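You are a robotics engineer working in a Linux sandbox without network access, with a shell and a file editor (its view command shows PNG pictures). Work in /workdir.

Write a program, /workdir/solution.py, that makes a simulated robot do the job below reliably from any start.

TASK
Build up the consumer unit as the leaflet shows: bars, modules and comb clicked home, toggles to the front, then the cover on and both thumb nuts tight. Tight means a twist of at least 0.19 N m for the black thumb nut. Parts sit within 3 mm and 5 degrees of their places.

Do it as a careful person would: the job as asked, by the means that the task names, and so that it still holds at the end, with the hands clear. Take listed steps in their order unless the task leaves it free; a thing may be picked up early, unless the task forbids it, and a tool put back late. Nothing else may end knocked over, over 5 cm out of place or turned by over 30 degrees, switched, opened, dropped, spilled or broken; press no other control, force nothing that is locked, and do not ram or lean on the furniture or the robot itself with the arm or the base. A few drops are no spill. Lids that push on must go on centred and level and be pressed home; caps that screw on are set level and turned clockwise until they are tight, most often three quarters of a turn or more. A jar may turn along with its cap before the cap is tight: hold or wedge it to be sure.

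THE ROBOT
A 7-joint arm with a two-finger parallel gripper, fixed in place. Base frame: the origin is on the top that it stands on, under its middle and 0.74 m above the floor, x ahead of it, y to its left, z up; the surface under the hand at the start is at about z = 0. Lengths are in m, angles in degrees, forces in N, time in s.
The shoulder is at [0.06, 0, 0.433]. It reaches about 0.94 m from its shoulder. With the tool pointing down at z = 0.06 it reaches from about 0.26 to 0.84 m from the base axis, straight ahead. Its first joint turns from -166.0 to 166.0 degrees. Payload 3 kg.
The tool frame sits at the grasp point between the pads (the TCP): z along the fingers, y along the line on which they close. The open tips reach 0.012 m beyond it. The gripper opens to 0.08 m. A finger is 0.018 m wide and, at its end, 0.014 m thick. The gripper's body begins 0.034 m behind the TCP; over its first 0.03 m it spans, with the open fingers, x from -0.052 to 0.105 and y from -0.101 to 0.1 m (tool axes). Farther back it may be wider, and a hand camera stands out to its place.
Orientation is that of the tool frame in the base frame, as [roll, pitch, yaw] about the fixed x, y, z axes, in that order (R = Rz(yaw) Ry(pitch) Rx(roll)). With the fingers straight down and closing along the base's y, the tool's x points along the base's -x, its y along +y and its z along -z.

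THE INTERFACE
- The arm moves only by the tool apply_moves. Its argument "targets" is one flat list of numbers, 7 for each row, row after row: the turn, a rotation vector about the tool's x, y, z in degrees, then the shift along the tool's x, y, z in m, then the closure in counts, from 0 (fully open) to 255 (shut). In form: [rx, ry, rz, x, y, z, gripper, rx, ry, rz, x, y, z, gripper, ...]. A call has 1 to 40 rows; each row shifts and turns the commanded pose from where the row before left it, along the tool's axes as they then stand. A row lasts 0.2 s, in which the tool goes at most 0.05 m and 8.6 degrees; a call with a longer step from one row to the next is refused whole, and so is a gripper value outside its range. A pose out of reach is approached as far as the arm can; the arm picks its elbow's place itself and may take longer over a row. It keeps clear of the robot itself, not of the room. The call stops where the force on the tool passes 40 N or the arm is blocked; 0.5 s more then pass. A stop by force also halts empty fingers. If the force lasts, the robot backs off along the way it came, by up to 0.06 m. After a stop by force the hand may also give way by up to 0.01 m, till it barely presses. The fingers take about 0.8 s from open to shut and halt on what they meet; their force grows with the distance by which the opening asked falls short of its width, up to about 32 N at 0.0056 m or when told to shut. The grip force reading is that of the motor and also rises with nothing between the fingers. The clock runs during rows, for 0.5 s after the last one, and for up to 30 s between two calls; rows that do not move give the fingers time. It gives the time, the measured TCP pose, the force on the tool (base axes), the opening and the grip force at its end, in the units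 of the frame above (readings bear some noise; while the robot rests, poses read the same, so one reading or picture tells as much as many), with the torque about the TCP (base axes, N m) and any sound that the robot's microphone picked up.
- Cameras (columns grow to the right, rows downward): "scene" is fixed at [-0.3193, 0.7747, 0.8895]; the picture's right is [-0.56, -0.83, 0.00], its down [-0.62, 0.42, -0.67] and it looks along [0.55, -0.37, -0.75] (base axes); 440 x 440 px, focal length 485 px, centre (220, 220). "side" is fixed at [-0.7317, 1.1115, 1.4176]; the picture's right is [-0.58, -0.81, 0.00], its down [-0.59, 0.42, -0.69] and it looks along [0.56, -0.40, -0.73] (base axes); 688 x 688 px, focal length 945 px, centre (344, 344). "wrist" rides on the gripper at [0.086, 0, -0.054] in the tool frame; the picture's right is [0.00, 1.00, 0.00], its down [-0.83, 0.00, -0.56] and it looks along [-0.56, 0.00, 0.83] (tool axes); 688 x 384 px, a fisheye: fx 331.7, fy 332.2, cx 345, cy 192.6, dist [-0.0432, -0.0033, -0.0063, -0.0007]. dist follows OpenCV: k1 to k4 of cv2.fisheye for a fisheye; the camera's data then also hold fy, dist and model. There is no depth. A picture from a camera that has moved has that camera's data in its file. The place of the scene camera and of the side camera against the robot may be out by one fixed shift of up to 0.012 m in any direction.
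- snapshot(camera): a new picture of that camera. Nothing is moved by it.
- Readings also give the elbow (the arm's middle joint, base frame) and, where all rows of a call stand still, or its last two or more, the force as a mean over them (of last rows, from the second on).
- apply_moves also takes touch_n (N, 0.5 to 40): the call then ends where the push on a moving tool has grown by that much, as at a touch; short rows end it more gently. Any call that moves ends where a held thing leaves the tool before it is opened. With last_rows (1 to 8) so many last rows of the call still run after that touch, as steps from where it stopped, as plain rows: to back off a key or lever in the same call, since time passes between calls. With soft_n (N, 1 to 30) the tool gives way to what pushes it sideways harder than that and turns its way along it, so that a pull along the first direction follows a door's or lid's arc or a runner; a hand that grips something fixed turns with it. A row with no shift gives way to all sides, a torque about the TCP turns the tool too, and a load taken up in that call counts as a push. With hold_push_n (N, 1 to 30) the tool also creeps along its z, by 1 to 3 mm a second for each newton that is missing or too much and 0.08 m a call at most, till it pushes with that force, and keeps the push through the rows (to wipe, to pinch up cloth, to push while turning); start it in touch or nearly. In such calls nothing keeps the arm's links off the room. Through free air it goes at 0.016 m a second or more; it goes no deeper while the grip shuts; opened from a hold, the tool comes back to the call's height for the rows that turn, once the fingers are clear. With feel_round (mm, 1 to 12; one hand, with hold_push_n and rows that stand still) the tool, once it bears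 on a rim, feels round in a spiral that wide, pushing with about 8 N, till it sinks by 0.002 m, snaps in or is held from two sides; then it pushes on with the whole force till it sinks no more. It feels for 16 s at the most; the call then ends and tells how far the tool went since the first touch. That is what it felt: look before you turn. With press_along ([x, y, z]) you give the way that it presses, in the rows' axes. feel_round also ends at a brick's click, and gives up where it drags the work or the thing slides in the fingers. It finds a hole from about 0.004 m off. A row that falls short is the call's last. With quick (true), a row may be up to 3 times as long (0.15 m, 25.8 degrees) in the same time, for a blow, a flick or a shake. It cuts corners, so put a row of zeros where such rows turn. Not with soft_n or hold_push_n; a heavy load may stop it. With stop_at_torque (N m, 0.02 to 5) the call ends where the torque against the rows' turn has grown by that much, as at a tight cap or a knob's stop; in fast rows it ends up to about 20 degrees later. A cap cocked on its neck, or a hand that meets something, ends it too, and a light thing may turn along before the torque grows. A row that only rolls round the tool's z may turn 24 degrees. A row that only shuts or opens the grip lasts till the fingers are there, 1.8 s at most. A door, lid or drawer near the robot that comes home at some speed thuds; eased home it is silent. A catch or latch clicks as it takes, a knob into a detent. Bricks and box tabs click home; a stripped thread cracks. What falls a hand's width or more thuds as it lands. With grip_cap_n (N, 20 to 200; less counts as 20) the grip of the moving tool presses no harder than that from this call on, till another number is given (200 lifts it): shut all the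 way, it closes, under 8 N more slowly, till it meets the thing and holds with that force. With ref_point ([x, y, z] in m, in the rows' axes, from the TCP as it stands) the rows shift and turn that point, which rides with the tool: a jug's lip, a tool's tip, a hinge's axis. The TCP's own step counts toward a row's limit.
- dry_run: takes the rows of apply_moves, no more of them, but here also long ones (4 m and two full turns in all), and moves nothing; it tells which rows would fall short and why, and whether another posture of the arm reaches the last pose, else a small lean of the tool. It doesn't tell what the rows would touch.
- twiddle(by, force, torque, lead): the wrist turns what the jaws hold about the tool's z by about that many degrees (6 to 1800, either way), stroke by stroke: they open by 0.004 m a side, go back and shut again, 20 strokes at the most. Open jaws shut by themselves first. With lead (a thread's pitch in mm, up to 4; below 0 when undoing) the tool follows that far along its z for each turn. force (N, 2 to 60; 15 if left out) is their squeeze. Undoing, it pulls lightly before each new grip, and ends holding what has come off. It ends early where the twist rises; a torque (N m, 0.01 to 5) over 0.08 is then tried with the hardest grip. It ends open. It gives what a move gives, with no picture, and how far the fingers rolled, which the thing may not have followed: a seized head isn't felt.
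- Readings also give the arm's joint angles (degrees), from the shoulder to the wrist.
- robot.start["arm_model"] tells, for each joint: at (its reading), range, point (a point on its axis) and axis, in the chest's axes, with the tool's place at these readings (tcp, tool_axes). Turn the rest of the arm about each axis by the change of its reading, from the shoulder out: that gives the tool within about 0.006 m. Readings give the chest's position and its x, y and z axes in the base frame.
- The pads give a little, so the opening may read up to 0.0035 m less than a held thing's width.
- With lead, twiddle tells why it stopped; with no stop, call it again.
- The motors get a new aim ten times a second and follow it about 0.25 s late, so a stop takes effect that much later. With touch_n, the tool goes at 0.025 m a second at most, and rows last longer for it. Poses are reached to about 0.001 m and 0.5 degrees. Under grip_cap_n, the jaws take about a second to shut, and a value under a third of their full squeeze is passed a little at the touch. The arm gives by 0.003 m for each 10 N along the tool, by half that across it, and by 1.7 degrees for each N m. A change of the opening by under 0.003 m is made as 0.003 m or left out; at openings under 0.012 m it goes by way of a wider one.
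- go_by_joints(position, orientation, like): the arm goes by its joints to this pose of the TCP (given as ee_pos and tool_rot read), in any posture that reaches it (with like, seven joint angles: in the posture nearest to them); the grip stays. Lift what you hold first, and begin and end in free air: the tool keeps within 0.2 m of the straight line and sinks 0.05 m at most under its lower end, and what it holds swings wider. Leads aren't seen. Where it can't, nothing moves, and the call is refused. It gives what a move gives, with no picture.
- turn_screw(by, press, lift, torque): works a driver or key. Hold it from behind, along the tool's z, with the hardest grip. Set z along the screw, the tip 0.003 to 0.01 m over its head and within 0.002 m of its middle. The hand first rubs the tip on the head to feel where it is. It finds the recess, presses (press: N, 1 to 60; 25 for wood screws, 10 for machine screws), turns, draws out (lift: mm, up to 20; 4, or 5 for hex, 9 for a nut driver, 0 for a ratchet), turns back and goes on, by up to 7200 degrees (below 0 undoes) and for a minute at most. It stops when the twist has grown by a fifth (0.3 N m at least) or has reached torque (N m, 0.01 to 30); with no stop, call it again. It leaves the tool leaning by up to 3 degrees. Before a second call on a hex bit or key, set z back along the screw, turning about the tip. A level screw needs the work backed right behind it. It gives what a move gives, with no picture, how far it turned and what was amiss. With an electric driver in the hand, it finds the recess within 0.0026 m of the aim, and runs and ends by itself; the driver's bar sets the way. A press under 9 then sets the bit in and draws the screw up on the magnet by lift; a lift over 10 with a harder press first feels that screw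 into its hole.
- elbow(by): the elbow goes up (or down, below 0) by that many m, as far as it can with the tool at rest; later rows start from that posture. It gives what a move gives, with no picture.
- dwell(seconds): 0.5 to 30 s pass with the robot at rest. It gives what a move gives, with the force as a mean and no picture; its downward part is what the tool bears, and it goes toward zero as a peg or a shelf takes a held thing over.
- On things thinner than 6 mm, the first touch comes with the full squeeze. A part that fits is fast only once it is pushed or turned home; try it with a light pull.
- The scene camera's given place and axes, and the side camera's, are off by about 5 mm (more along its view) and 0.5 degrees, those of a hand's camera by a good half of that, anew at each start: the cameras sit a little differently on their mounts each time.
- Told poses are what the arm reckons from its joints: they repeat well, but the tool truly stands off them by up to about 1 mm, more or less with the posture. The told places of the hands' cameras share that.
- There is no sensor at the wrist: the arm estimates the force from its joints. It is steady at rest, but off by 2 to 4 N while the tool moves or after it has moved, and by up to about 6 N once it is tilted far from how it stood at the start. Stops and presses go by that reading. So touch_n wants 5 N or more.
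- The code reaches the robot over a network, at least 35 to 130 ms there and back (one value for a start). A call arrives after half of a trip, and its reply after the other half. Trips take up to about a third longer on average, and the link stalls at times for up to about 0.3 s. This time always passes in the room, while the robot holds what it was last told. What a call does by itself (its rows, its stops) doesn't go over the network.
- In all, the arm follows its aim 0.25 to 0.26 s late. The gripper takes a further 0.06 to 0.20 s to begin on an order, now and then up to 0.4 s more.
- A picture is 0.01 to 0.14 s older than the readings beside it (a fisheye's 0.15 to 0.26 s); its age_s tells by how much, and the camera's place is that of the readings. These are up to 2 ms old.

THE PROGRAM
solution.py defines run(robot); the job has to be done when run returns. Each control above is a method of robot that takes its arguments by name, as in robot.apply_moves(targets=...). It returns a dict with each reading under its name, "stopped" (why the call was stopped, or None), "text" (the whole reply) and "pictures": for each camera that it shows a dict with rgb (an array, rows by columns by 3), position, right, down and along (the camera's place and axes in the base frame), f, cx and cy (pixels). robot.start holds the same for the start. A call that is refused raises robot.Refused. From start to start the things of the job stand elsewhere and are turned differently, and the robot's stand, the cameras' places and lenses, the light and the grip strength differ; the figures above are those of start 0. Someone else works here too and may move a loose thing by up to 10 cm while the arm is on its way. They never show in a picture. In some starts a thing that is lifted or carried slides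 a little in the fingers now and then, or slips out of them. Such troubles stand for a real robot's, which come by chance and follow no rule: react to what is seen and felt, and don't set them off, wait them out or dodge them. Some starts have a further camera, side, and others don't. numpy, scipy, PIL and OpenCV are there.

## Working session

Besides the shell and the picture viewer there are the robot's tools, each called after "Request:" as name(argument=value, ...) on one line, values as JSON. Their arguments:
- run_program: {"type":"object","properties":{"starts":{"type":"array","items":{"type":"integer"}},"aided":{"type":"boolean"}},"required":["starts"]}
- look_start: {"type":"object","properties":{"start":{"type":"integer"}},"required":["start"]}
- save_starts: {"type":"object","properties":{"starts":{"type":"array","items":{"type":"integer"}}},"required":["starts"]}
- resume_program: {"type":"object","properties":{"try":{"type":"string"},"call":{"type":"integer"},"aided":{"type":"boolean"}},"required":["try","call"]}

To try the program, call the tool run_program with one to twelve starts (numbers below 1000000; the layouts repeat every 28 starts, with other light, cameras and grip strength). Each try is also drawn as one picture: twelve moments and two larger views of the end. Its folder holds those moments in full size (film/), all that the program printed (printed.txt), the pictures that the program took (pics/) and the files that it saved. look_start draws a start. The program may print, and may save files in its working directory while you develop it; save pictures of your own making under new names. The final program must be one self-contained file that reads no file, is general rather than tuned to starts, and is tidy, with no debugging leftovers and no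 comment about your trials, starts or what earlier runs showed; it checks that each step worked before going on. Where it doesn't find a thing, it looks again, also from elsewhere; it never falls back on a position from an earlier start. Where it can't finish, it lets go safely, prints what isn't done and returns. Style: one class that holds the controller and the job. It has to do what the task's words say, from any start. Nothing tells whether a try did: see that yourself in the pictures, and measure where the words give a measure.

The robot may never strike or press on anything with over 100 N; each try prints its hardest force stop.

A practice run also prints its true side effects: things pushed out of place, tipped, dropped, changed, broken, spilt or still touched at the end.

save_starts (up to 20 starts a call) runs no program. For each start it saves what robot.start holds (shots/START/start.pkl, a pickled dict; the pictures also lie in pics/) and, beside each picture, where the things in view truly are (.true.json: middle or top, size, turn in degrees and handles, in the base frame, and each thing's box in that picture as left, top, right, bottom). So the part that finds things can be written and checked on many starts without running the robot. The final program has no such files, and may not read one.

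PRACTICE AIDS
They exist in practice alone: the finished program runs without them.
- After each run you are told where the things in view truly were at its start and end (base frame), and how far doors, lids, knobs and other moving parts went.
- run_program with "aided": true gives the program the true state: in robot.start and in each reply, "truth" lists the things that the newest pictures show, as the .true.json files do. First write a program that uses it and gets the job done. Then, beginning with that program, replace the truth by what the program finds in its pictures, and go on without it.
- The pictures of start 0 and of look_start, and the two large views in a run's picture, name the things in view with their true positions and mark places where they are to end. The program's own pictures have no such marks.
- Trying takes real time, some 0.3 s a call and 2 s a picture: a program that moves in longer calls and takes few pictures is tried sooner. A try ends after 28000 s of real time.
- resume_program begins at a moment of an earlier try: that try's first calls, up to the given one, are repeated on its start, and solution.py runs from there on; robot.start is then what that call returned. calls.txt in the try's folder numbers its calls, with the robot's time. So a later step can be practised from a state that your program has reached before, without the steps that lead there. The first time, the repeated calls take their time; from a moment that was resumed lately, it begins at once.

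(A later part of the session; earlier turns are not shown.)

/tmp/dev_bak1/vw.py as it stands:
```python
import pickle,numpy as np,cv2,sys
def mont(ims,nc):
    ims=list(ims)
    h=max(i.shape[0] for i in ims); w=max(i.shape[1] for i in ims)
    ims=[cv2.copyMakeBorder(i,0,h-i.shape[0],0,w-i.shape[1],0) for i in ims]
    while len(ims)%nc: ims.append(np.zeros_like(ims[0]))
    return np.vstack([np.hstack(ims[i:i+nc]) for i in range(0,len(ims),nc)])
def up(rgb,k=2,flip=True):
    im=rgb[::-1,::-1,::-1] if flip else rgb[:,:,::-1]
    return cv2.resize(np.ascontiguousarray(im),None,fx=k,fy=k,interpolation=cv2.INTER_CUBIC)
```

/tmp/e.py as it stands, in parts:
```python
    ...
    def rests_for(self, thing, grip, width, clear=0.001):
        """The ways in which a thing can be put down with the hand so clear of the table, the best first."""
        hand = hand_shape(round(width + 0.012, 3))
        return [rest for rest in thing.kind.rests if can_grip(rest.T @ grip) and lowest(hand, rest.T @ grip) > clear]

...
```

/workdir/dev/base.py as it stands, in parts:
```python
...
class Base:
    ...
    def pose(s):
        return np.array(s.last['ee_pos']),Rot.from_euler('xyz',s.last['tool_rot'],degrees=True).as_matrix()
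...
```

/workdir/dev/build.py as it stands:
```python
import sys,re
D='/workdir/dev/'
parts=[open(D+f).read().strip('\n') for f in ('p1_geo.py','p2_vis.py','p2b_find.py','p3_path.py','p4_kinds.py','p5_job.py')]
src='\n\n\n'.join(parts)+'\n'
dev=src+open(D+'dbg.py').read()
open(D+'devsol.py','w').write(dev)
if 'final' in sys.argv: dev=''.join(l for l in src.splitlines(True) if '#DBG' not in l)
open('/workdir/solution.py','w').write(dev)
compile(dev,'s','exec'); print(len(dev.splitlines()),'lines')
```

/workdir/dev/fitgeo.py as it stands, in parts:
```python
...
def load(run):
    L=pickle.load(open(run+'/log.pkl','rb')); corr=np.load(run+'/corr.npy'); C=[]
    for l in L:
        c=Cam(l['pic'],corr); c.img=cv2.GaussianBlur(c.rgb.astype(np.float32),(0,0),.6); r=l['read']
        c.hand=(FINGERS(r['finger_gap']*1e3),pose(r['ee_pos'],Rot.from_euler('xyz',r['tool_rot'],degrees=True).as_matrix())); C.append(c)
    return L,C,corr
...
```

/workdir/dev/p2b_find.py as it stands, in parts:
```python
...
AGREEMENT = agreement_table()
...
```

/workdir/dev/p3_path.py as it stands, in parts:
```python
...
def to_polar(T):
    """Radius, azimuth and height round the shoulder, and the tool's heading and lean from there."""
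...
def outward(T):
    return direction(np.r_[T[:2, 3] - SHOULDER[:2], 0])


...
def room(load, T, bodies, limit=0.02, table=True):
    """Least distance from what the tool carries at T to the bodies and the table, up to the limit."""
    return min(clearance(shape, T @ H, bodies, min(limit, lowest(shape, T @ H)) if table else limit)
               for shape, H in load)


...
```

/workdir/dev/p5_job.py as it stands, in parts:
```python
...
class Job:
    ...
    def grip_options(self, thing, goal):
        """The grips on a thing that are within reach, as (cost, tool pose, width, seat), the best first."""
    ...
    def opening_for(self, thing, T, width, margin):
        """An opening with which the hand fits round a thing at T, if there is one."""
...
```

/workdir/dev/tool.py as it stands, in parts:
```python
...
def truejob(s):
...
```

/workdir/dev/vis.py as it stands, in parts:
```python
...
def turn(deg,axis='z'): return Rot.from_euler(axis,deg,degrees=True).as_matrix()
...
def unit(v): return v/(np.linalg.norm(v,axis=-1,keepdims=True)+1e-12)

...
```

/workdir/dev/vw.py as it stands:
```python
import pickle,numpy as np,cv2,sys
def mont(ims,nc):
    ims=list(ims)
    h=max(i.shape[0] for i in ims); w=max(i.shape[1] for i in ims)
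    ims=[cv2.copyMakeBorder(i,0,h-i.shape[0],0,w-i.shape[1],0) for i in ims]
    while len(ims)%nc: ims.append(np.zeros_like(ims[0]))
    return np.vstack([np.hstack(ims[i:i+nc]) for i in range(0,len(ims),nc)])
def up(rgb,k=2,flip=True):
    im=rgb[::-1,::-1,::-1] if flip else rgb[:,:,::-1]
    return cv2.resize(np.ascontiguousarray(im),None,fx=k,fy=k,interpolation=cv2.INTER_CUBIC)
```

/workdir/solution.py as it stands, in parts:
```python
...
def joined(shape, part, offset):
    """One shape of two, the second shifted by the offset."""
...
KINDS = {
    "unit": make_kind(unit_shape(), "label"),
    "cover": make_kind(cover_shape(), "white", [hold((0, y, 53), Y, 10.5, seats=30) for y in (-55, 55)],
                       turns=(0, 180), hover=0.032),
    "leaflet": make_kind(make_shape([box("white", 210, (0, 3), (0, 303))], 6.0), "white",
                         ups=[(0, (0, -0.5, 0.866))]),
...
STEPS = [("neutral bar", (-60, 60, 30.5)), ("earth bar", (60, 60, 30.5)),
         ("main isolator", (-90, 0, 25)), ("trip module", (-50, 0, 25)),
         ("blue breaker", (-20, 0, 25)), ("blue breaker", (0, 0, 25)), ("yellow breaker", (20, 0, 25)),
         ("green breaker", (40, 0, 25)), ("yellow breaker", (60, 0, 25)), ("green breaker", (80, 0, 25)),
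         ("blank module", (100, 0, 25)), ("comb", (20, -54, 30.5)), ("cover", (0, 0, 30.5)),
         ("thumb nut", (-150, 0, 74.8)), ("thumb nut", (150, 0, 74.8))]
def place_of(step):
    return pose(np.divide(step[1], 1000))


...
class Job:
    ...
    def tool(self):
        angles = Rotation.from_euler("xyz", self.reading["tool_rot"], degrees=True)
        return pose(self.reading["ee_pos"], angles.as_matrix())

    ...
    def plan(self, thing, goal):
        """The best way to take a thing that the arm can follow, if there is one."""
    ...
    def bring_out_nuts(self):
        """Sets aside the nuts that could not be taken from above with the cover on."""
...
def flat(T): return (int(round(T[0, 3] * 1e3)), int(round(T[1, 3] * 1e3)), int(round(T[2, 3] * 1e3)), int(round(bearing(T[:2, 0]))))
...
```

View /workdir/runs/027_start41/film.png

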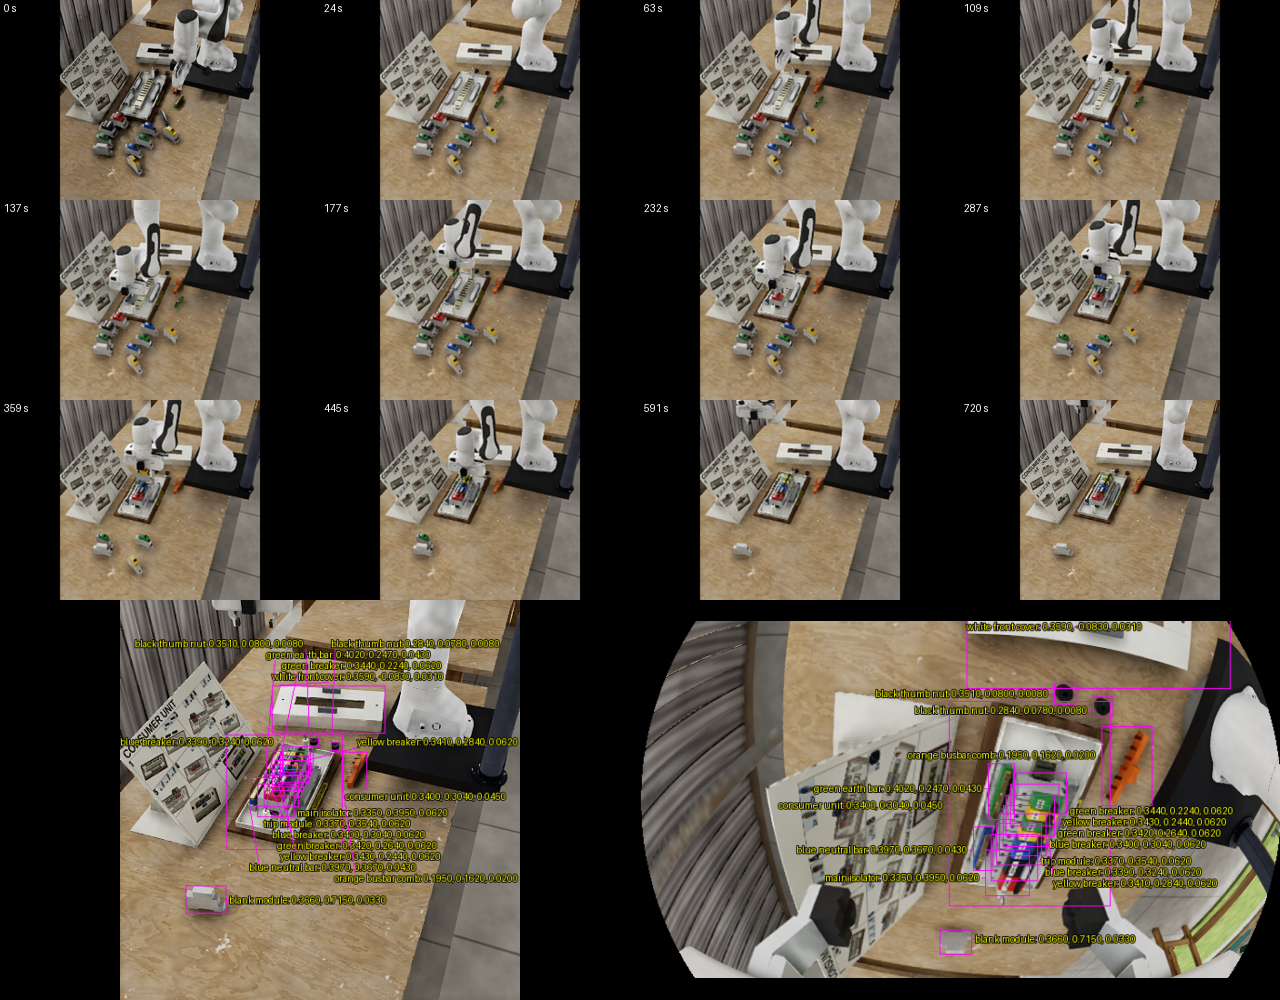

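```bash
cd /workdir && find runs -name "*.pkl" | xargs ls -la | awk '{print $5,$9}' | column -c 200 | head -40; ls shots | wc -l; ls shots/0 shots/0/pics; ls -la --time-style=full-iso runs/027_*/notes.txt runs/027_*/solution.py | awk '{print $7,$9}' | column -c 200; cat runs/027_start43/printed.txt; awk '/yellow breaker., \(60/{f=1} f' runs/027_start43/notes.txt | grep -v "\[pic" | cut -c1-200
```

```text
30
shots/0:
pics
start.pkl

shots/0/pics:
000_scene.json
000_scene.png
000_scene.true.json
000_side.json
000_side.png
000_side.true.json
000_wrist.json
000_wrist.png
000_wrist.true.json
Setback: the yellow breaker is no longer in the hand.
Setback: the yellow breaker is no longer in the hand.
Setback: the hand stopped 15 mm and 0 degrees short.
Setback: the hand cannot get at the yellow breaker.
Setback: the yellow breaker is no longer in the hand.
Setback: the yellow breaker is no longer in the hand.
Setback: the yellow breaker is no longer in the hand.
Stopped: the yellow breaker could not be fitted. Not fitted: yellow breaker, green breaker, blank module, comb, cover, thumb nut, thumb nut.
time 794.2 calls 387 cpu 180
== ('yellow breaker', (60, 0, 25)) 0 394.8 [-12.3, 14.9, 0.3, 161.4, -0.3, 3.4, -55.2]
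   call 218 cpu 53
  plan yellow breaker 5.15 [ 0.79 22.95  0.06  5.98  1.04 -9.95] 0.06 (499, 254, 0, -136) [ 0.  0. 20.] [ 0.  0. 20.]
  search yellow breaker [(0.62, (789, 309, 0, -151), 0, 0), (0.34, (789, 309, 0, 29), 0, 0), (0.17, (799, 290, 0, -154), 0, 0)]
  plan yellow breaker 4.14 [ 0.79 22.92  0.06  6.11  1.07 -9.94] 0.06 (499, 254, 0, -136) [ 0.  0. 20.] [ 0.  0. 20.]
   heard thud
SETBACK the yellow breaker is no longer in the hand
== ('yellow breaker', (60, 0, 25)) 1 413.7 [25.4, 37.1, 0.8, 109.7, 3.4, 23.0, -12.7]
   call 228 cpu 54
  search yellow breaker [(0.6, (705, 261, 9, 56), 90, 1), (0.6, (705, 261, 9, 81), 90, 1), (0.48, (705, 261, 9, -136), 90, 1)]
  plan yellow breaker 8.52 [ 0.75 24.57  0.01 31.2  -2.59  4.28] 0.06 (473, 229, 9, -43) [ 0.  0. 20.] [ 0.  0. 20.]
  search yellow breaker [(0.67, (705, 261, 9, 45), 90, 1), (0.66, (705, 261, 9, 38), 90, 1), (0.5, (705, 261, 9, -135), 90, 1)]
  plan yellow breaker 7.51 [ 0.75 24.59  0.01 31.27 -2.6   4.27] 0.06 (473, 229, 9, -43) [ 0.  0. 20.] [ 0.  0. 20.]
SETBACK the yellow breaker is no longer in the hand
== ('yellow breaker', (60, 0, 25)) 2 462.6 [30.8, 64.0, -9.2, 63.6, 7.4, 57.2, -33.6]
   call 245 cpu 74
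  search yellow breaker [(0.6, (701, 299, 9, -24), 90, 1), (0.55, (701, 299, 9, 12), 90, 3), (0.54, (701, 299, 9, 37), 90, 3)]
  plan yellow breaker 8.26 [ 0.76 27.11  0.01 26.02  2.19 -4.49] 0.06 (473, 229, 9, -43) [ 0.  0. 20.] [ 0.  0. 20.]
  search yellow breaker [(0.68, (701, 299, 9, 26), 90, 1), (0.6, (701, 299, 8, 51), 90, 3), (0.6, (701, 299, 8, 43), 90, 3)]
  plan yellow breaker 7.26 [ 0.76 27.1   0.01 25.93  2.19 -4.5 ] 0.06 (473, 229, 9, -43) [ 0.  0. 20.] [ 0.  0. 20.]
SETBACK the hand stopped 15 mm and 0 degrees short
== ('yellow breaker', (60, 0, 25)) 3 510.9 [29.1, 73.7, -3.4, 61.5, 7.9, 40.2, -30.4]
   call 263 cpu 93
  search yellow breaker [(0.57, (767, 312, 9, -17), 90, 1), (0.47, (768, 312, 8, 64), 90, 3), (0.46, (767, 312, 9, -140), 90, 1)]
SETBACK the hand cannot get at the yellow breaker
== ('yellow breaker', (60, 0, 25)) 4 528.9 [8.7, 20.6, 13.1, 110.0, -6.1, 50.1, -86.1]
   call 273 cpu 102
  search yellow breaker [(0.58, (767, 312, 9, 7), 90, 1), (0.5, (768, 312, 8, 51), 90, 3), (0.47, (768, 312, 8, 30), 91, 3)]
  plan blank module 4.68 [ 0.75 18.76  0.06 29.91  0.   -0.  ] 0.06 (470, 305, 0, -136) [ 0.  0. 20.] [ 0.  0. 20.]
  plan blank module 4.68 [ 0.75 18.76  0.06 29.91  0.   -0.  ] 0.06 (470, 305, 0, -136) [ 0.  0. 20.] [ 0.  0. 20.]
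  search blank module [(0.71, (790, 218, 0, -123), 0, 0), (0.71, (790, 218, 0, -123), 0, 0), (0.63, (790, 218, 0, 57), 0, 0)]
  plan blank module 4.72 [ 0.76 16.67  0.06 40.4   0.   -0.  ] 0.06 (470, 305, 0, -136) [ 0.  0. 20.] [ 0.  0. 20.]
  search blank module [(0.72, (790, 219, 0, -123), 0, 0), (0.61, (790, 219, 0, 58), 0, 0), (0.6, (790, 219, 0, 58), 0, 0)]
  plan blank module 3.73 [ 0.76 16.68  0.06 40.58  0.   -0.  ] 0.06 (470, 305, 0, -136) [ 0.  0. 20.] [ 0.  0. 20.]
   in hand [ 0.05 -0.51 -0.2   0.04  0.68 -0.08] 0.65 
  plan yellow breaker 9.67 [  0.82  25.7    0.02  26.34  13.31 -26.89] 0.06 (417, 173, 9, -43) [ 0.  0. 20.] [ 0.  0. 20.]
  search yellow breaker [(0.66, (767, 312, 9, 64), 90, 1), (0.6, (767, 312, 8, 75), 90, 3), (0.6, (767, 312, 8, 88), 90, 3)]
  plan yellow breaker 8.67 [  0.82  25.68   0.02  26.33  13.31 -26.89] 0.06 (417, 173, 9, -43) [ 0.  0. 20.] [ 0.  0. 20.]
   in hand [-6.18  0.02 -1.04 -0.2  -8.06  0.19] 0.56 0.5
  plan yellow breaker 7.8 [ 0.38 33.73  0.01 99.84  0.    0.  ] 0.06 (366, 175, 9, -43) [ 0.  0. 20.] [ 0.  0. 20.]
  search yellow breaker [(0.73, (412, 180, 9, -43), 90, 1), (0.72, (412, 180, 9, -128), 90, 1)]
  plan yellow breaker 7.8 [ 0.38 34.96  0.01 98.48  0.    0.  ] 0.06 (366, 175, 9, -43) [ 0.  0. 20.] [ 0.  0. 20.]
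   heard thud
SETBACK the yellow breaker is no longer in the hand
== ('yellow breaker', (60, 0, 25)) 5 661.2 [56.5, 24.2, -17.5, 145.8, 32.9, 12.9, -59.3]
   call 330 cpu 133
  search yellow breaker [(0.54, (440, 165, 9, -95), 90, 1), (0.5, (440, 165, 9, -56), 90, 1), (0.49, (440, 165, 9, -109), 90, 1)]
  plan yellow breaker 7.68 [ 0.45 29.42  0.01 51.69  0.   -0.  ] 0.06 (367, 226, 9, -43) [ 0.  0. 20.] [ 0.  0. 20.]
  search yellow breaker [(0.62, (440, 165, 9, -89), 90, 1), (0.57, (440, 165, 8, -6), 90, 3), (0.56, (440, 165, 8, -16), 90, 3)]
  plan yellow breaker 6.68 [ 0.45 29.42  0.01 51.67  0.   -0.  ] 0.06 (367, 226, 9, -43) [ 0.  0. 20.] [ 0.  0. 20.]
SETBACK the yellow breaker is no longer in the hand
== ('yellow breaker', (60, 0, 25)) 6 723.5 [32.0, 28.0, -1.5, 143.9, 5.5, 7.8, -55.6]
   call 357 cpu 156
  search yellow breaker [(0.56, (450, 166, 9, -89), 90, 1), (0.5, (450, 166, 9, -55), 90, 1), (0.49, (449, 166, 9, -105), 90, 1)]
  plan yellow breaker 7.69 [ 0.45 29.29  0.01 56.27  0.   -0.  ] 0.06 (367, 226, 9, -43) [ 0.  0. 20.] [ 0.  0. 20.]
  search yellow breaker [(0.62, (450, 166, 9, -79), 90, 1), (0.54, (450, 166, 8, -68), 90, 3), (0.54, (450, 166, 8, -45), 90, 3)]
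  plan yellow breaker 6.69 [ 0.45 29.29  0.01 56.17  0.   -0.  ] 0.06 (367, 226, 9, -43) [ 0.  0. 20.] [ 0.  0. 20.]
SETBACK the yellow breaker is no longer in the hand
STOPPED the yellow breaker could not be fittedbash: column: command not found
bash: column: command not found
```

View /workdir/runs/027_start35/film.png

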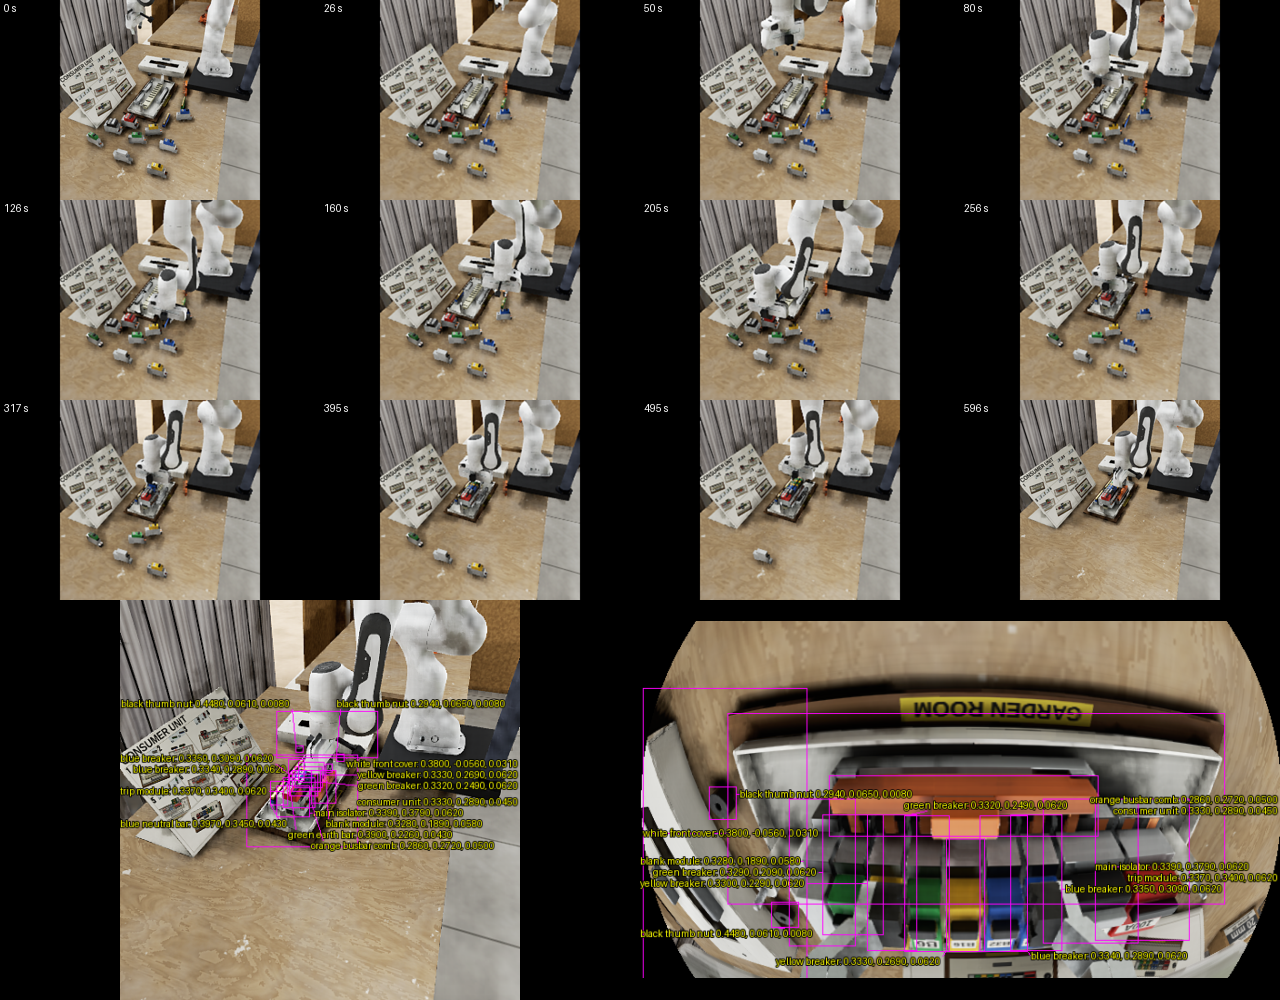

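```bash
cd /workdir && ls -la --time-style=full-iso runs/027_*/notes.txt runs/027_*/solution.py | awk '{print substr($7,1,8),$9}' | paste - - ; cat > /tmp/t35.py <<'E'
exec(open('/workdir/dev/tool.py').read())
import resource
job=truejob(7)
for name,place in STEPS[:12]:
    t=next(t for t in job.things if t.name==name); job.things=[x for x in job.things if x is not t]
    job.unit.shape=joined(job.unit.shape,KINDS[name].shape,np.divide(place,1000))
print([(t.name,flat(t.T)) for t in job.things])
job.set_aside=lambda n:print('aside')
t0=time.time(); job.bring_out_nuts(); print(time.time()-t0)
cover=job.things[1]
t0=time.time(); job.plan(cover,place_of(STEPS[-3])); print(time.time()-t0)
print(resource.getrusage(0).ru_maxrss/1e3)
E
timeout 550 python3 /tmp/t35.py
```

```text
16:25:20 runs/027_start28/notes.txt	15:44:29 runs/027_start28/solution.py
16:31:58 runs/027_start29/notes.txt	15:44:29 runs/027_start29/solution.py
16:28:35 runs/027_start34/notes.txt	15:45:11 runs/027_start34/solution.py
15:44:30 runs/027_start35/solution.py	16:26:18 runs/027_start38/notes.txt
15:44:30 runs/027_start38/solution.py	16:28:19 runs/027_start39/notes.txt
15:46:06 runs/027_start39/solution.py	16:28:30 runs/027_start40/notes.txt
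15:46:08 runs/027_start40/solution.py	16:11:27 runs/027_start41/notes.txt
15:46:02 runs/027_start41/solution.py	16:26:59 runs/027_start42/notes.txt
15:45:11 runs/027_start42/solution.py	16:12:03 runs/027_start43/notes.txt
15:45:14 runs/027_start43/solution.py	16:26:04 runs/027_start44/notes.txt
15:45:53 runs/027_start44/solution.py	16:27:40 runs/027_start47/notes.txt
15:45:14 runs/027_start47/solution.py	
[('unit', (334, 289, 0, -94)), ('cover', (380, -56, 0, 0)), ('leaflet', (494, 278, 0, -94)), ('thumb nut', (294, 65, 0, -95)), ('thumb nut', (448, 61, 0, -99))]Traceback (most recent call last):
  File "/tmp/t35.py", line 9, in <module>
    t0=time.time(); job.bring_out_nuts(); print(time.time()-t0)
                    ~~~~~~~~~~~~~~~~~~^^
  File "<string>", line 1344, in bring_out_nuts
  File "<string>", line 1242, in plan
  File "<string>", line 1228, in plans
  File "<string>", line 1155, in free_spots
AttributeError: 'float' object has no attribute 'mean'
```

```bash
cd /workdir && cat >> dev/tool.py <<'E'
_ps=paint_share
def paint_share(views,paint,points): return _ps(views,paint,points) if len(views) else np.ones(np.shape(points)[:-1])
def fitted(job,n):
    for name,place in STEPS[:n]:
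        t=next(t for t in job.things if t.name==name); job.things=[x for x in job.things if x is not t]
        job.unit.shape=joined(job.unit.shape,KINDS[name].shape,np.divide(place,1000))
    return job
E
timeout 550 python3 /tmp/t35.py; grep -h "^time" runs/027_*/printed.txt; cat dev/sum.py; python3 dev/sum.py 027 | cut -c1-220
```

```text
[('unit', (334, 289, 0, -94)), ('cover', (380, -56, 0, 0)), ('leaflet', (494, 278, 0, -94)), ('thumb nut', (294, 65, 0, -95)), ('thumb nut', (448, 61, 0, -99))]
  plan thumb nut 6.71 [  0.24  14.7    0.02 -79.7   44.28   8.04] 0.041 (379, 20, 0, -94) [ 0.  0. 20.] [ 0.  0. 20.]
  plan thumb nut 5.86 [ 0.24 15.61  0.01 54.39 -4.07  2.91] 0.041 (319, -207, 0, -94) [ 0.  0. 20.] [ 0.  0. 20.]
aside
  plan thumb nut -0.2 [  0.39   8.93   0.01 -17.93   0.     0.  ] 0.041 seat [ 0.  0. 20.] [ 0.  0. 20.]
1.1428117752075195
  plan cover -0.3 [  0.34 -19.13   0.06  19.13   0.     0.  ] 0.027 seat [ 0.  0. 20.] [ 0.  0. 20.]
0.08187365531921387
378.628
time 1122.8 calls 470 cpu 98
time 1574.7 calls 706 cpu 236
time 1262.5 calls 556 cpu 119
time 1197.9 calls 510 cpu 133
time 1210.0 calls 491 cpu 129
time 1178.2 calls 473 cpu 103
time 719.7 calls 361 cpu 129
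time 1111.6 calls 457 cpu 104
time 794.2 calls 387 cpu 180
time 1159.3 calls 499 cpu 103
time 1205.8 calls 521 cpu 116
import sys,glob,re
for d in sorted(glob.glob(f'/workdir/runs/{sys.argv[1]}_start*')):
    L=open(d+'/notes.txt').read().splitlines(); print('##',d.split('/')[-1],'straighten',sum('straightening' in l for l in L),'dry',sum('dry:' in l for l in L),'staged',end=' ')
    print(sorted({l.split()[1] for l in L if l.startswith('  plan') and 'seat' not in l}))
    step=''
    for l in L:
        if l.startswith('=='): step=l[3:].split(')')[0][1:22]
        if re.search('SETBACK|STOPPED|REFUSED|Traceback|neighbour|pressed|thud|crack',l) or 'stopped:' in l and 'it sank' not in l: print('  ',step,'|',l.strip()[:130])
## 027_start28 straighten 0 dry 0 staged ['blank', 'comb', 'thumb']
## 027_start29 straighten 0 dry 0 staged ['blank', 'comb', 'earth', 'thumb']
   'neutral bar', (-60,  | SETBACK the neutral bar does not sit in its place
   'earth bar', (60, 60, | SETBACK the earth bar is no longer in the hand
   'earth bar', (60, 60, | heard thud
   'earth bar', (60, 60, | SETBACK the earth bar is no longer in the hand
   'earth bar', (60, 60, | heard thud
   'earth bar', (60, 60, | SETBACK the earth bar is no longer in the hand
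   'comb', (20, -54, 30. | SETBACK the comb is no longer in the hand
   'comb', (20, -54, 30. | heard thud
   'comb', (20, -54, 30. | SETBACK the comb is no longer in the hand
## 027_start34 straighten 0 dry 0 staged ['blank', 'comb', 'green']
   'green breaker', (80, | SETBACK the green breaker is no longer in the handTraceback (most recent call last):
  File "/workdir/dev/sum.py", line 3, in <module>
    L=open(d+'/notes.txt').read().splitlines(); print('##',d.split('/')[-1],'straighten',sum('straightening' in l for l in L),'dry',sum('dry:' in l for l in L),'staged',end=' ')
      ~~~~^^^^^^^^^^^^^^^^
FileNotFoundError: [Errno 2] No such file or directory: '/workdir/runs/027_start35/notes.txt'
```

```bash
cd /workdir && cat > /tmp/t43.py <<'E'
exec(open('/workdir/dev/tool.py').read())
job=truejob(15)
far=[t for t in job.things if t.name=='yellow breaker']; 
job=fitted(job,8)
print([(t.name,flat(t.T)) for t in job.things])
th=next(t for t in job.things if t.name=='yellow breaker')
for ri in (1,2):
  for ang in range(0,360,45):
    th.rest=th.kind.rests[ri]; th.T=pose([.43,.2,0],job.unit.T[:3,:3]@turn(ang))@th.rest.T
    if th.T[:3,2]@outward(th.T)<.8: continue
    print(ri,ang,flat(th.T),th.T[:3,2]@outward(th.T))
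    for c,T,w,s in job.grip_options(th,place_of(STEPS[8]))[:8]:
        print('   ',round(c,2),to_polar(T),w,[r.rank for r in job.rests_for(th,inv(th.T)@T,w)],job.opening_for(th,T,w,.003),job.opening_for(th,T,w,.0005), room(job.load(w+.016),T,[(th.shape,th.T)]), (inv(th.T)@T)[:3,3]*1e3)
    job.plan(th,place_of(STEPS[8]))
E
python3 /tmp/t43.py
```

```text
[('unit', (440, -46, 0, -136)), ('cover', (225, -343, 0, -43)), ('leaflet', (551, -161, 0, -136)), ('yellow breaker', (789, 308, 0, -151)), ('green breaker', (727, 217, 0, -124)), ('blank module', (768, 240, 0, -131)), ('comb', (202, -1, 0, -153)), ('thumb nut', (196, -130, 0, -114)), ('thumb nut', (324, -247, 0, -130))]
1 0 (404, 175, 9, -136) 0.9559653487127087
    6.06 [  0.44  29.11   0.02 194.89  -6.42  24.16] 0.0444 [0, 1] None None -0.0016150979155147294 [ 8.08  0.   57.11]
    6.32 [  0.44  29.15   0.02  14.85 -10.25  38.66] 0.0444 [0, 1] None None -0.0018939132558766086 [ 8.38  0.   58.21]
    6.36 [  0.44  29.13   0.02 194.87  -7.7   28.99] 0.0444 [0, 1] None None -0.0017942286340599592 [10.03  0.   57.5 ]
    6.36 [  0.45  29.28   0.02 194.72  -6.35  24.18] 0.0444 [0, 1] 0.0604 0.0604 0.0020000000000000018 [ 8.08  0.   62.11]
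    6.5 [  0.44  29.16   0.02  14.84 -11.52  43.5 ] 0.0444 [0, 1] None None -0.0018137084989847535 [ 8.25  0.   58.54]
    6.62 [  0.45  29.32   0.02  14.68 -10.14  38.69] 0.0444 [0, 1] 0.0604 0.0604 0.002 [ 8.38  0.   63.21]
    6.66 [  0.45  29.29   0.02 194.71  -7.62  29.02] 0.0444 [0, 1] 0.0604 0.0604 0.0019999999999999983 [10.03  0.   62.5 ]
    6.8 [  0.45  29.33   0.02  14.67 -11.4   43.53] 0.0444 [0, 1] 0.0604 0.0604 0.002 [ 8.25  0.   63.54]
  plan yellow breaker 6.36 [  0.45  29.28   0.02 194.72  -6.35  24.18] 0.06 (446, 227, 0, 134) [ 0.  0. 20.] [ 0.  0. 20.]
1 315 (394, 201, 9, 179) 0.8477601066741052
    5.95 [  0.44  27.07   0.02 151.93  11.76  22.06] 0.0444 [0, 1] None None -0.0016150979155147849 [ 8.08  0.   57.11]
    6.25 [  0.44  27.05   0.02 151.95  14.11  26.48] 0.0444 [0, 1] None None -0.0017942286340600078 [10.03  0.   57.5 ]
    6.25 [  0.44  26.77   0.02 152.23  11.65  22.12] 0.0444 [0, 1] 0.0604 0.0604 0.0020000000000000018 [ 8.08  0.   62.11]
    6.43 [  0.44  27.     0.02 -28.    18.78  35.32] 0.0444 [0, 1] None None -0.0018939132558766086 [ 8.38  0.   58.21]
    6.55 [  0.44  26.74   0.02 152.26  13.97  26.55] 0.0444 [0, 1] 0.0604 0.0604 0.0019999999999999983 [10.03  0.   62.5 ]
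    6.61 [  0.44  26.98   0.02 -27.98  21.12  39.74] 0.0444 [0, 1] None None -0.0018137084989847535 [ 8.25  0.   58.54]
    6.73 [  0.44  26.7    0.02 -27.7   18.59  35.42] 0.0444 [0, 1] None None 0.002 [ 8.38  0.   63.21]
    6.9 [  0.44  26.68   0.02 -27.68  20.91  39.85] 0.0444 [0, 1] None None 0.002 [ 8.25  0.   63.54]
  plan yellow breaker 6.25 [  0.44  26.77   0.02 152.23  11.65  22.12] 0.06 (446, 227, 0, 134) [ 0.  0. 20.] [ 0.  0. 20.]
2 135 (394, 201, 9, -1) 0.8477601066741052
    5.95 [  0.44  27.07   0.02 151.93  11.76  22.06] 0.0444 [0, 1] None None -0.0016150979155147294 [-8.08 -0.   57.11]
    6.25 [  0.44  27.05   0.02 151.95  14.11  26.48] 0.0444 [0, 1] None None -0.0017942286340599523 [-10.03  -0.    57.5 ]
    6.25 [  0.44  26.77   0.02 152.23  11.65  22.12] 0.0444 [0, 1] 0.0604 0.0604 0.0020000000000000018 [-8.08 -0.   62.11]
    6.43 [  0.44  27.     0.02 -28.    18.78  35.32] 0.0444 [0, 1] None None -0.0018939132558765531 [-8.38 -0.   58.21]
    6.55 [  0.44  26.74   0.02 152.26  13.97  26.55] 0.0444 [0, 1] 0.0604 0.0604 0.0019999999999999983 [-10.03  -0.    62.5 ]
    6.61 [  0.44  26.98   0.02 -27.98  21.12  39.74] 0.0444 [0, 1] None None -0.0018137084989847535 [-8.25 -0.   58.54]
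    6.73 [  0.44  26.7    0.02 -27.7   18.59  35.42] 0.0444 [0, 1] None None 0.002 [-8.38 -0.   63.21]
    6.9 [  0.44  26.68   0.02 -27.68  20.91  39.85] 0.0444 [0, 1] None None 0.002 [-8.25 -0.   63.54]
  plan yellow breaker 6.25 [  0.44  26.77   0.02 152.23  11.65  22.12] 0.06 (446, 227, 0, -136) [ 0.  0. 20.] [ 0.  0. 20.]
2 180 (404, 175, 9, 44) 0.9559653487127088
    6.06 [  0.44  29.11   0.02 194.89  -6.42  24.16] 0.0444 [0, 1] None None -0.0016150979155147849 [-8.08  0.   57.11]
    6.32 [  0.44  29.15   0.02  14.85 -10.25  38.66] 0.0444 [0, 1] None None -0.0018939132558766086 [-8.38  0.   58.21]
    6.36 [  0.44  29.13   0.02 194.87  -7.7   28.99] 0.0444 [0, 1] None None -0.0017942286340599523 [-10.03   0.    57.5 ]
    6.36 [  0.45  29.28   0.02 194.72  -6.35  24.18] 0.0444 [0, 1] 0.0604 0.0604 0.0020000000000000018 [-8.08  0.   62.11]
    6.5 [  0.44  29.16   0.02  14.84 -11.52  43.5 ] 0.0444 [0, 1] None None -0.0018137084989847535 [-8.25  0.   58.54]
    6.62 [  0.45  29.32   0.02  14.68 -10.14  38.69] 0.0444 [0, 1] 0.0604 0.0604 0.002 [-8.38 -0.   63.21]
    6.66 [  0.45  29.29   0.02 194.71  -7.62  29.02] 0.0444 [0, 1] 0.0604 0.0604 0.0019999999999999983 [-10.03   0.    62.5 ]
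    6.8 [  0.45  29.33   0.02  14.67 -11.4   43.53] 0.0444 [0, 1] 0.0604 0.0604 0.002 [-8.25  0.   63.54]
  plan yellow breaker 6.36 [  0.45  29.28   0.02 194.72  -6.35  24.18] 0.06 (446, 227, 0, -136) [ 0.  0. 20.] [ 0.  0. 20.]
```

```bash
cd /workdir && sed -i "s/func('p2_vis.py'/func('p2b_find.py'/" /tmp/e.py && python3 /tmp/e.py && python3 dev/build.py && python3 -c "
import resource
import numpy,cv2,scipy.spatial.transform
print(resource.getrusage(0).ru_maxrss/1e3)
exec(open('/workdir/dev/devsol.py').read())
print(resource.getrusage(0).ru_maxrss/1e3)
A=AGREEMENT
s=open('/workdir/runs/027_start41/solution.py').read(); g={}; exec(s,g); print(abs(g['AGREEMENT']-A).max())
"; cat dev/vw.py; grep -h "search leaflet" runs/027_*/notes.txt | cut -c1-150;  grep -h "^mount" runs/027_*/notes.txt
```

```text
1621 lines
79.064
163.248
7.4505806e-06
import pickle,numpy as np,cv2,sys
def mont(ims,nc):
    ims=list(ims)
    h=max(i.shape[0] for i in ims); w=max(i.shape[1] for i in ims)
    ims=[cv2.copyMakeBorder(i,0,h-i.shape[0],0,w-i.shape[1],0) for i in ims]
    while len(ims)%nc: ims.append(np.zeros_like(ims[0]))
    return np.vstack([np.hstack(ims[i:i+nc]) for i in range(0,len(ims),nc)])
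def up(rgb,k=2,flip=True):
    im=rgb[::-1,::-1,::-1] if flip else rgb[:,:,::-1]
    return cv2.resize(np.ascontiguousarray(im),None,fx=k,fy=k,interpolation=cv2.INTER_CUBIC)
  search leaflet [(0.26, (-98, 726, 2, 90), 30, 0), (0.26, (-98, 702, 2, 90), 30, 0), (0.16, (625, 348, 2, -115), 30, 0)]
  search leaflet [(0.55, (535, 382, 2, -82), 30, 0), (0.48, (528, 432, 2, -82), 30, 0), (0.28, (-100, 695, 2, 90), 30, 0)]
  search leaflet [(0.58, (656, -107, 2, -128), 30, 0), (0.41, (625, -147, 2, -128), 30, 0), (0.37, (711, -35, 2, -128), 30, 0)]
  search leaflet [(0.65, (660, -105, 2, -127), 30, 0), (0.51, (642, -130, 2, -127), 30, 0), (0.26, (787, -202, 2, 53), 30, 0)]
  search leaflet [(0.48, (516, 259, 2, -83), 30, 0), (0.34, (535, 172, 2, -83), 30, 0), (0.27, (-98, 672, 2, 90), 30, 0)]
  search leaflet [(0.63, (519, 261, 2, -83), 30, 0), (0.6, (518, 259, 2, -83), 30, 0), (0.44, (506, 368, 2, -83), 30, 0)]
  search leaflet [(0.51, (604, -19, 2, -131), 30, 0), (0.25, (723, -124, 2, 50), 30, 0), (0.24, (371, 647, 2, 45), 30, 0)]
  search leaflet [(0.57, (604, -19, 2, -130), 30, 0), (0.45, (563, -67, 2, -130), 30, 0), (0.43, (671, 59, 2, -131), 30, 0)]
  search leaflet [(0.28, (598, -159, 2, -137), 30, 0), (0.25, (678, -81, 2, -137), 30, 0), (0.18, (711, -281, 2, 50), 30, 0)]
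  search leaflet [(0.49, (614, -145, 2, -135), 30, 0), (0.47, (613, -145, 2, -135), 30, 0), (0.46, (613, -145, 2, -135), 30, 0)]
  search leaflet [(0.5, (584, -193, 2, -137), 30, 0), (0.43, (520, -254, 2, -136), 30, 0), (0.36, (660, -121, 2, -137), 30, 0)]
  search leaflet [(0.53, (584, -193, 2, -136), 30, 0), (0.53, (584, -193, 2, -136), 30, 0), (0.39, (660, -121, 2, -137), 30, 0)]
  search leaflet [(0.49, (483, 356, 2, -88), 30, 0), (0.23, (-96, 687, 2, 89), 30, 0), (0.23, (-96, 707, 2, 90), 30, 0)]
  search leaflet [(0.5, (483, 358, 2, -88), 30, 0), (0.47, (483, 357, 2, -88), 30, 0), (0.45, (481, 449, 2, -88), 30, 0)]
  search leaflet [(0.55, (576, -113, 2, -130), 30, 0), (0.36, (609, -73, 2, -131), 30, 0), (0.22, (670, -223, 2, 30), 30, 0)]
  search leaflet [(0.58, (576, -113, 2, -130), 30, 0), (0.37, (644, -34, 2, -130), 30, 0), (0.23, (677, -224, 2, 38), 30, 0)]
  search leaflet [(0.52, (579, -205, 2, -133), 30, 0), (0.42, (536, -251, 2, -134), 30, 0), (0.23, (650, -346, 2, 52), 30, 0)]
  search leaflet [(0.54, (580, -205, 2, -133), 30, 0), (0.48, (541, -247, 2, -133), 30, 0), (0.4, (655, -127, 2, -134), 30, 0)]
  search leaflet [(0.51, (520, 338, 2, -86), 30, 0), (0.39, (525, 252, 2, -86), 30, 0), (0.27, (-102, 716, 2, 90), 30, 0)]
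  search leaflet [(0.59, (519, 342, 2, -86), 30, 0), (0.58, (518, 343, 2, -86), 30, 0), (0.47, (513, 445, 2, -86), 30, 0)]
  search leaflet [(0.23, (544, 281, 2, -69), 30, 0), (0.22, (692, 355, 2, 95), 30, 0), (0.22, (556, 312, 2, -66), 30, 0)]
  search leaflet [(0.55, (520, 334, 2, -80), 30, 0), (0.5, (521, 331, 2, -79), 30, 0), (0.46, (502, 439, 2, -80), 30, 0)]
mount [ 4.19  1.8  -2.01  0.09 -0.2  -0.42] unit (334, 300, 0, -95) 0.72 5
mount [ 4.81 -0.36 -7.7   0.02 -0.25 -0.16] unit (458, -35, 0, -130) 0.73 5
mount [ 1.66 -1.83  3.53 -0.07  0.32  0.07] unit (344, 305, 0, -92) 0.74 5
mount [ 1.89  0.7   2.64 -0.01 -0.14 -0.19] unit (458, 91, 0, -135) 0.73 5
mount [ 3.79  2.05 -4.03 -0.21 -0.04 -0.24] unit (466, -57, 0, -135) 0.71 5
mount [ 1.02  0.19  3.34  0.05 -0.14 -0.08] unit (466, -60, 0, -134) 0.67 5
mount [ 2.41 -0.98 -3.37  0.03 -0.11 -0.29] unit (340, 304, 0, -87) 0.71 5
mount [ 1.96  3.19 -6.53  0.   -0.07 -0.2 ] unit (453, -41, 0, -135) 0.75 5
mount [-0.06  2.52 -3.07  0.05  0.01 -0.39] unit (440, -46, 0, -136) 0.8 5
mount [ 1.89 -1.38  7.25  0.05 -0.23 -0.11] unit (339, 290, 0, -85) 0.68 5
mount [ 2.63  0.38 -3.36 -0.18 -0.31  0.22] unit (324, 294, 0, -88) 0.67 5
```

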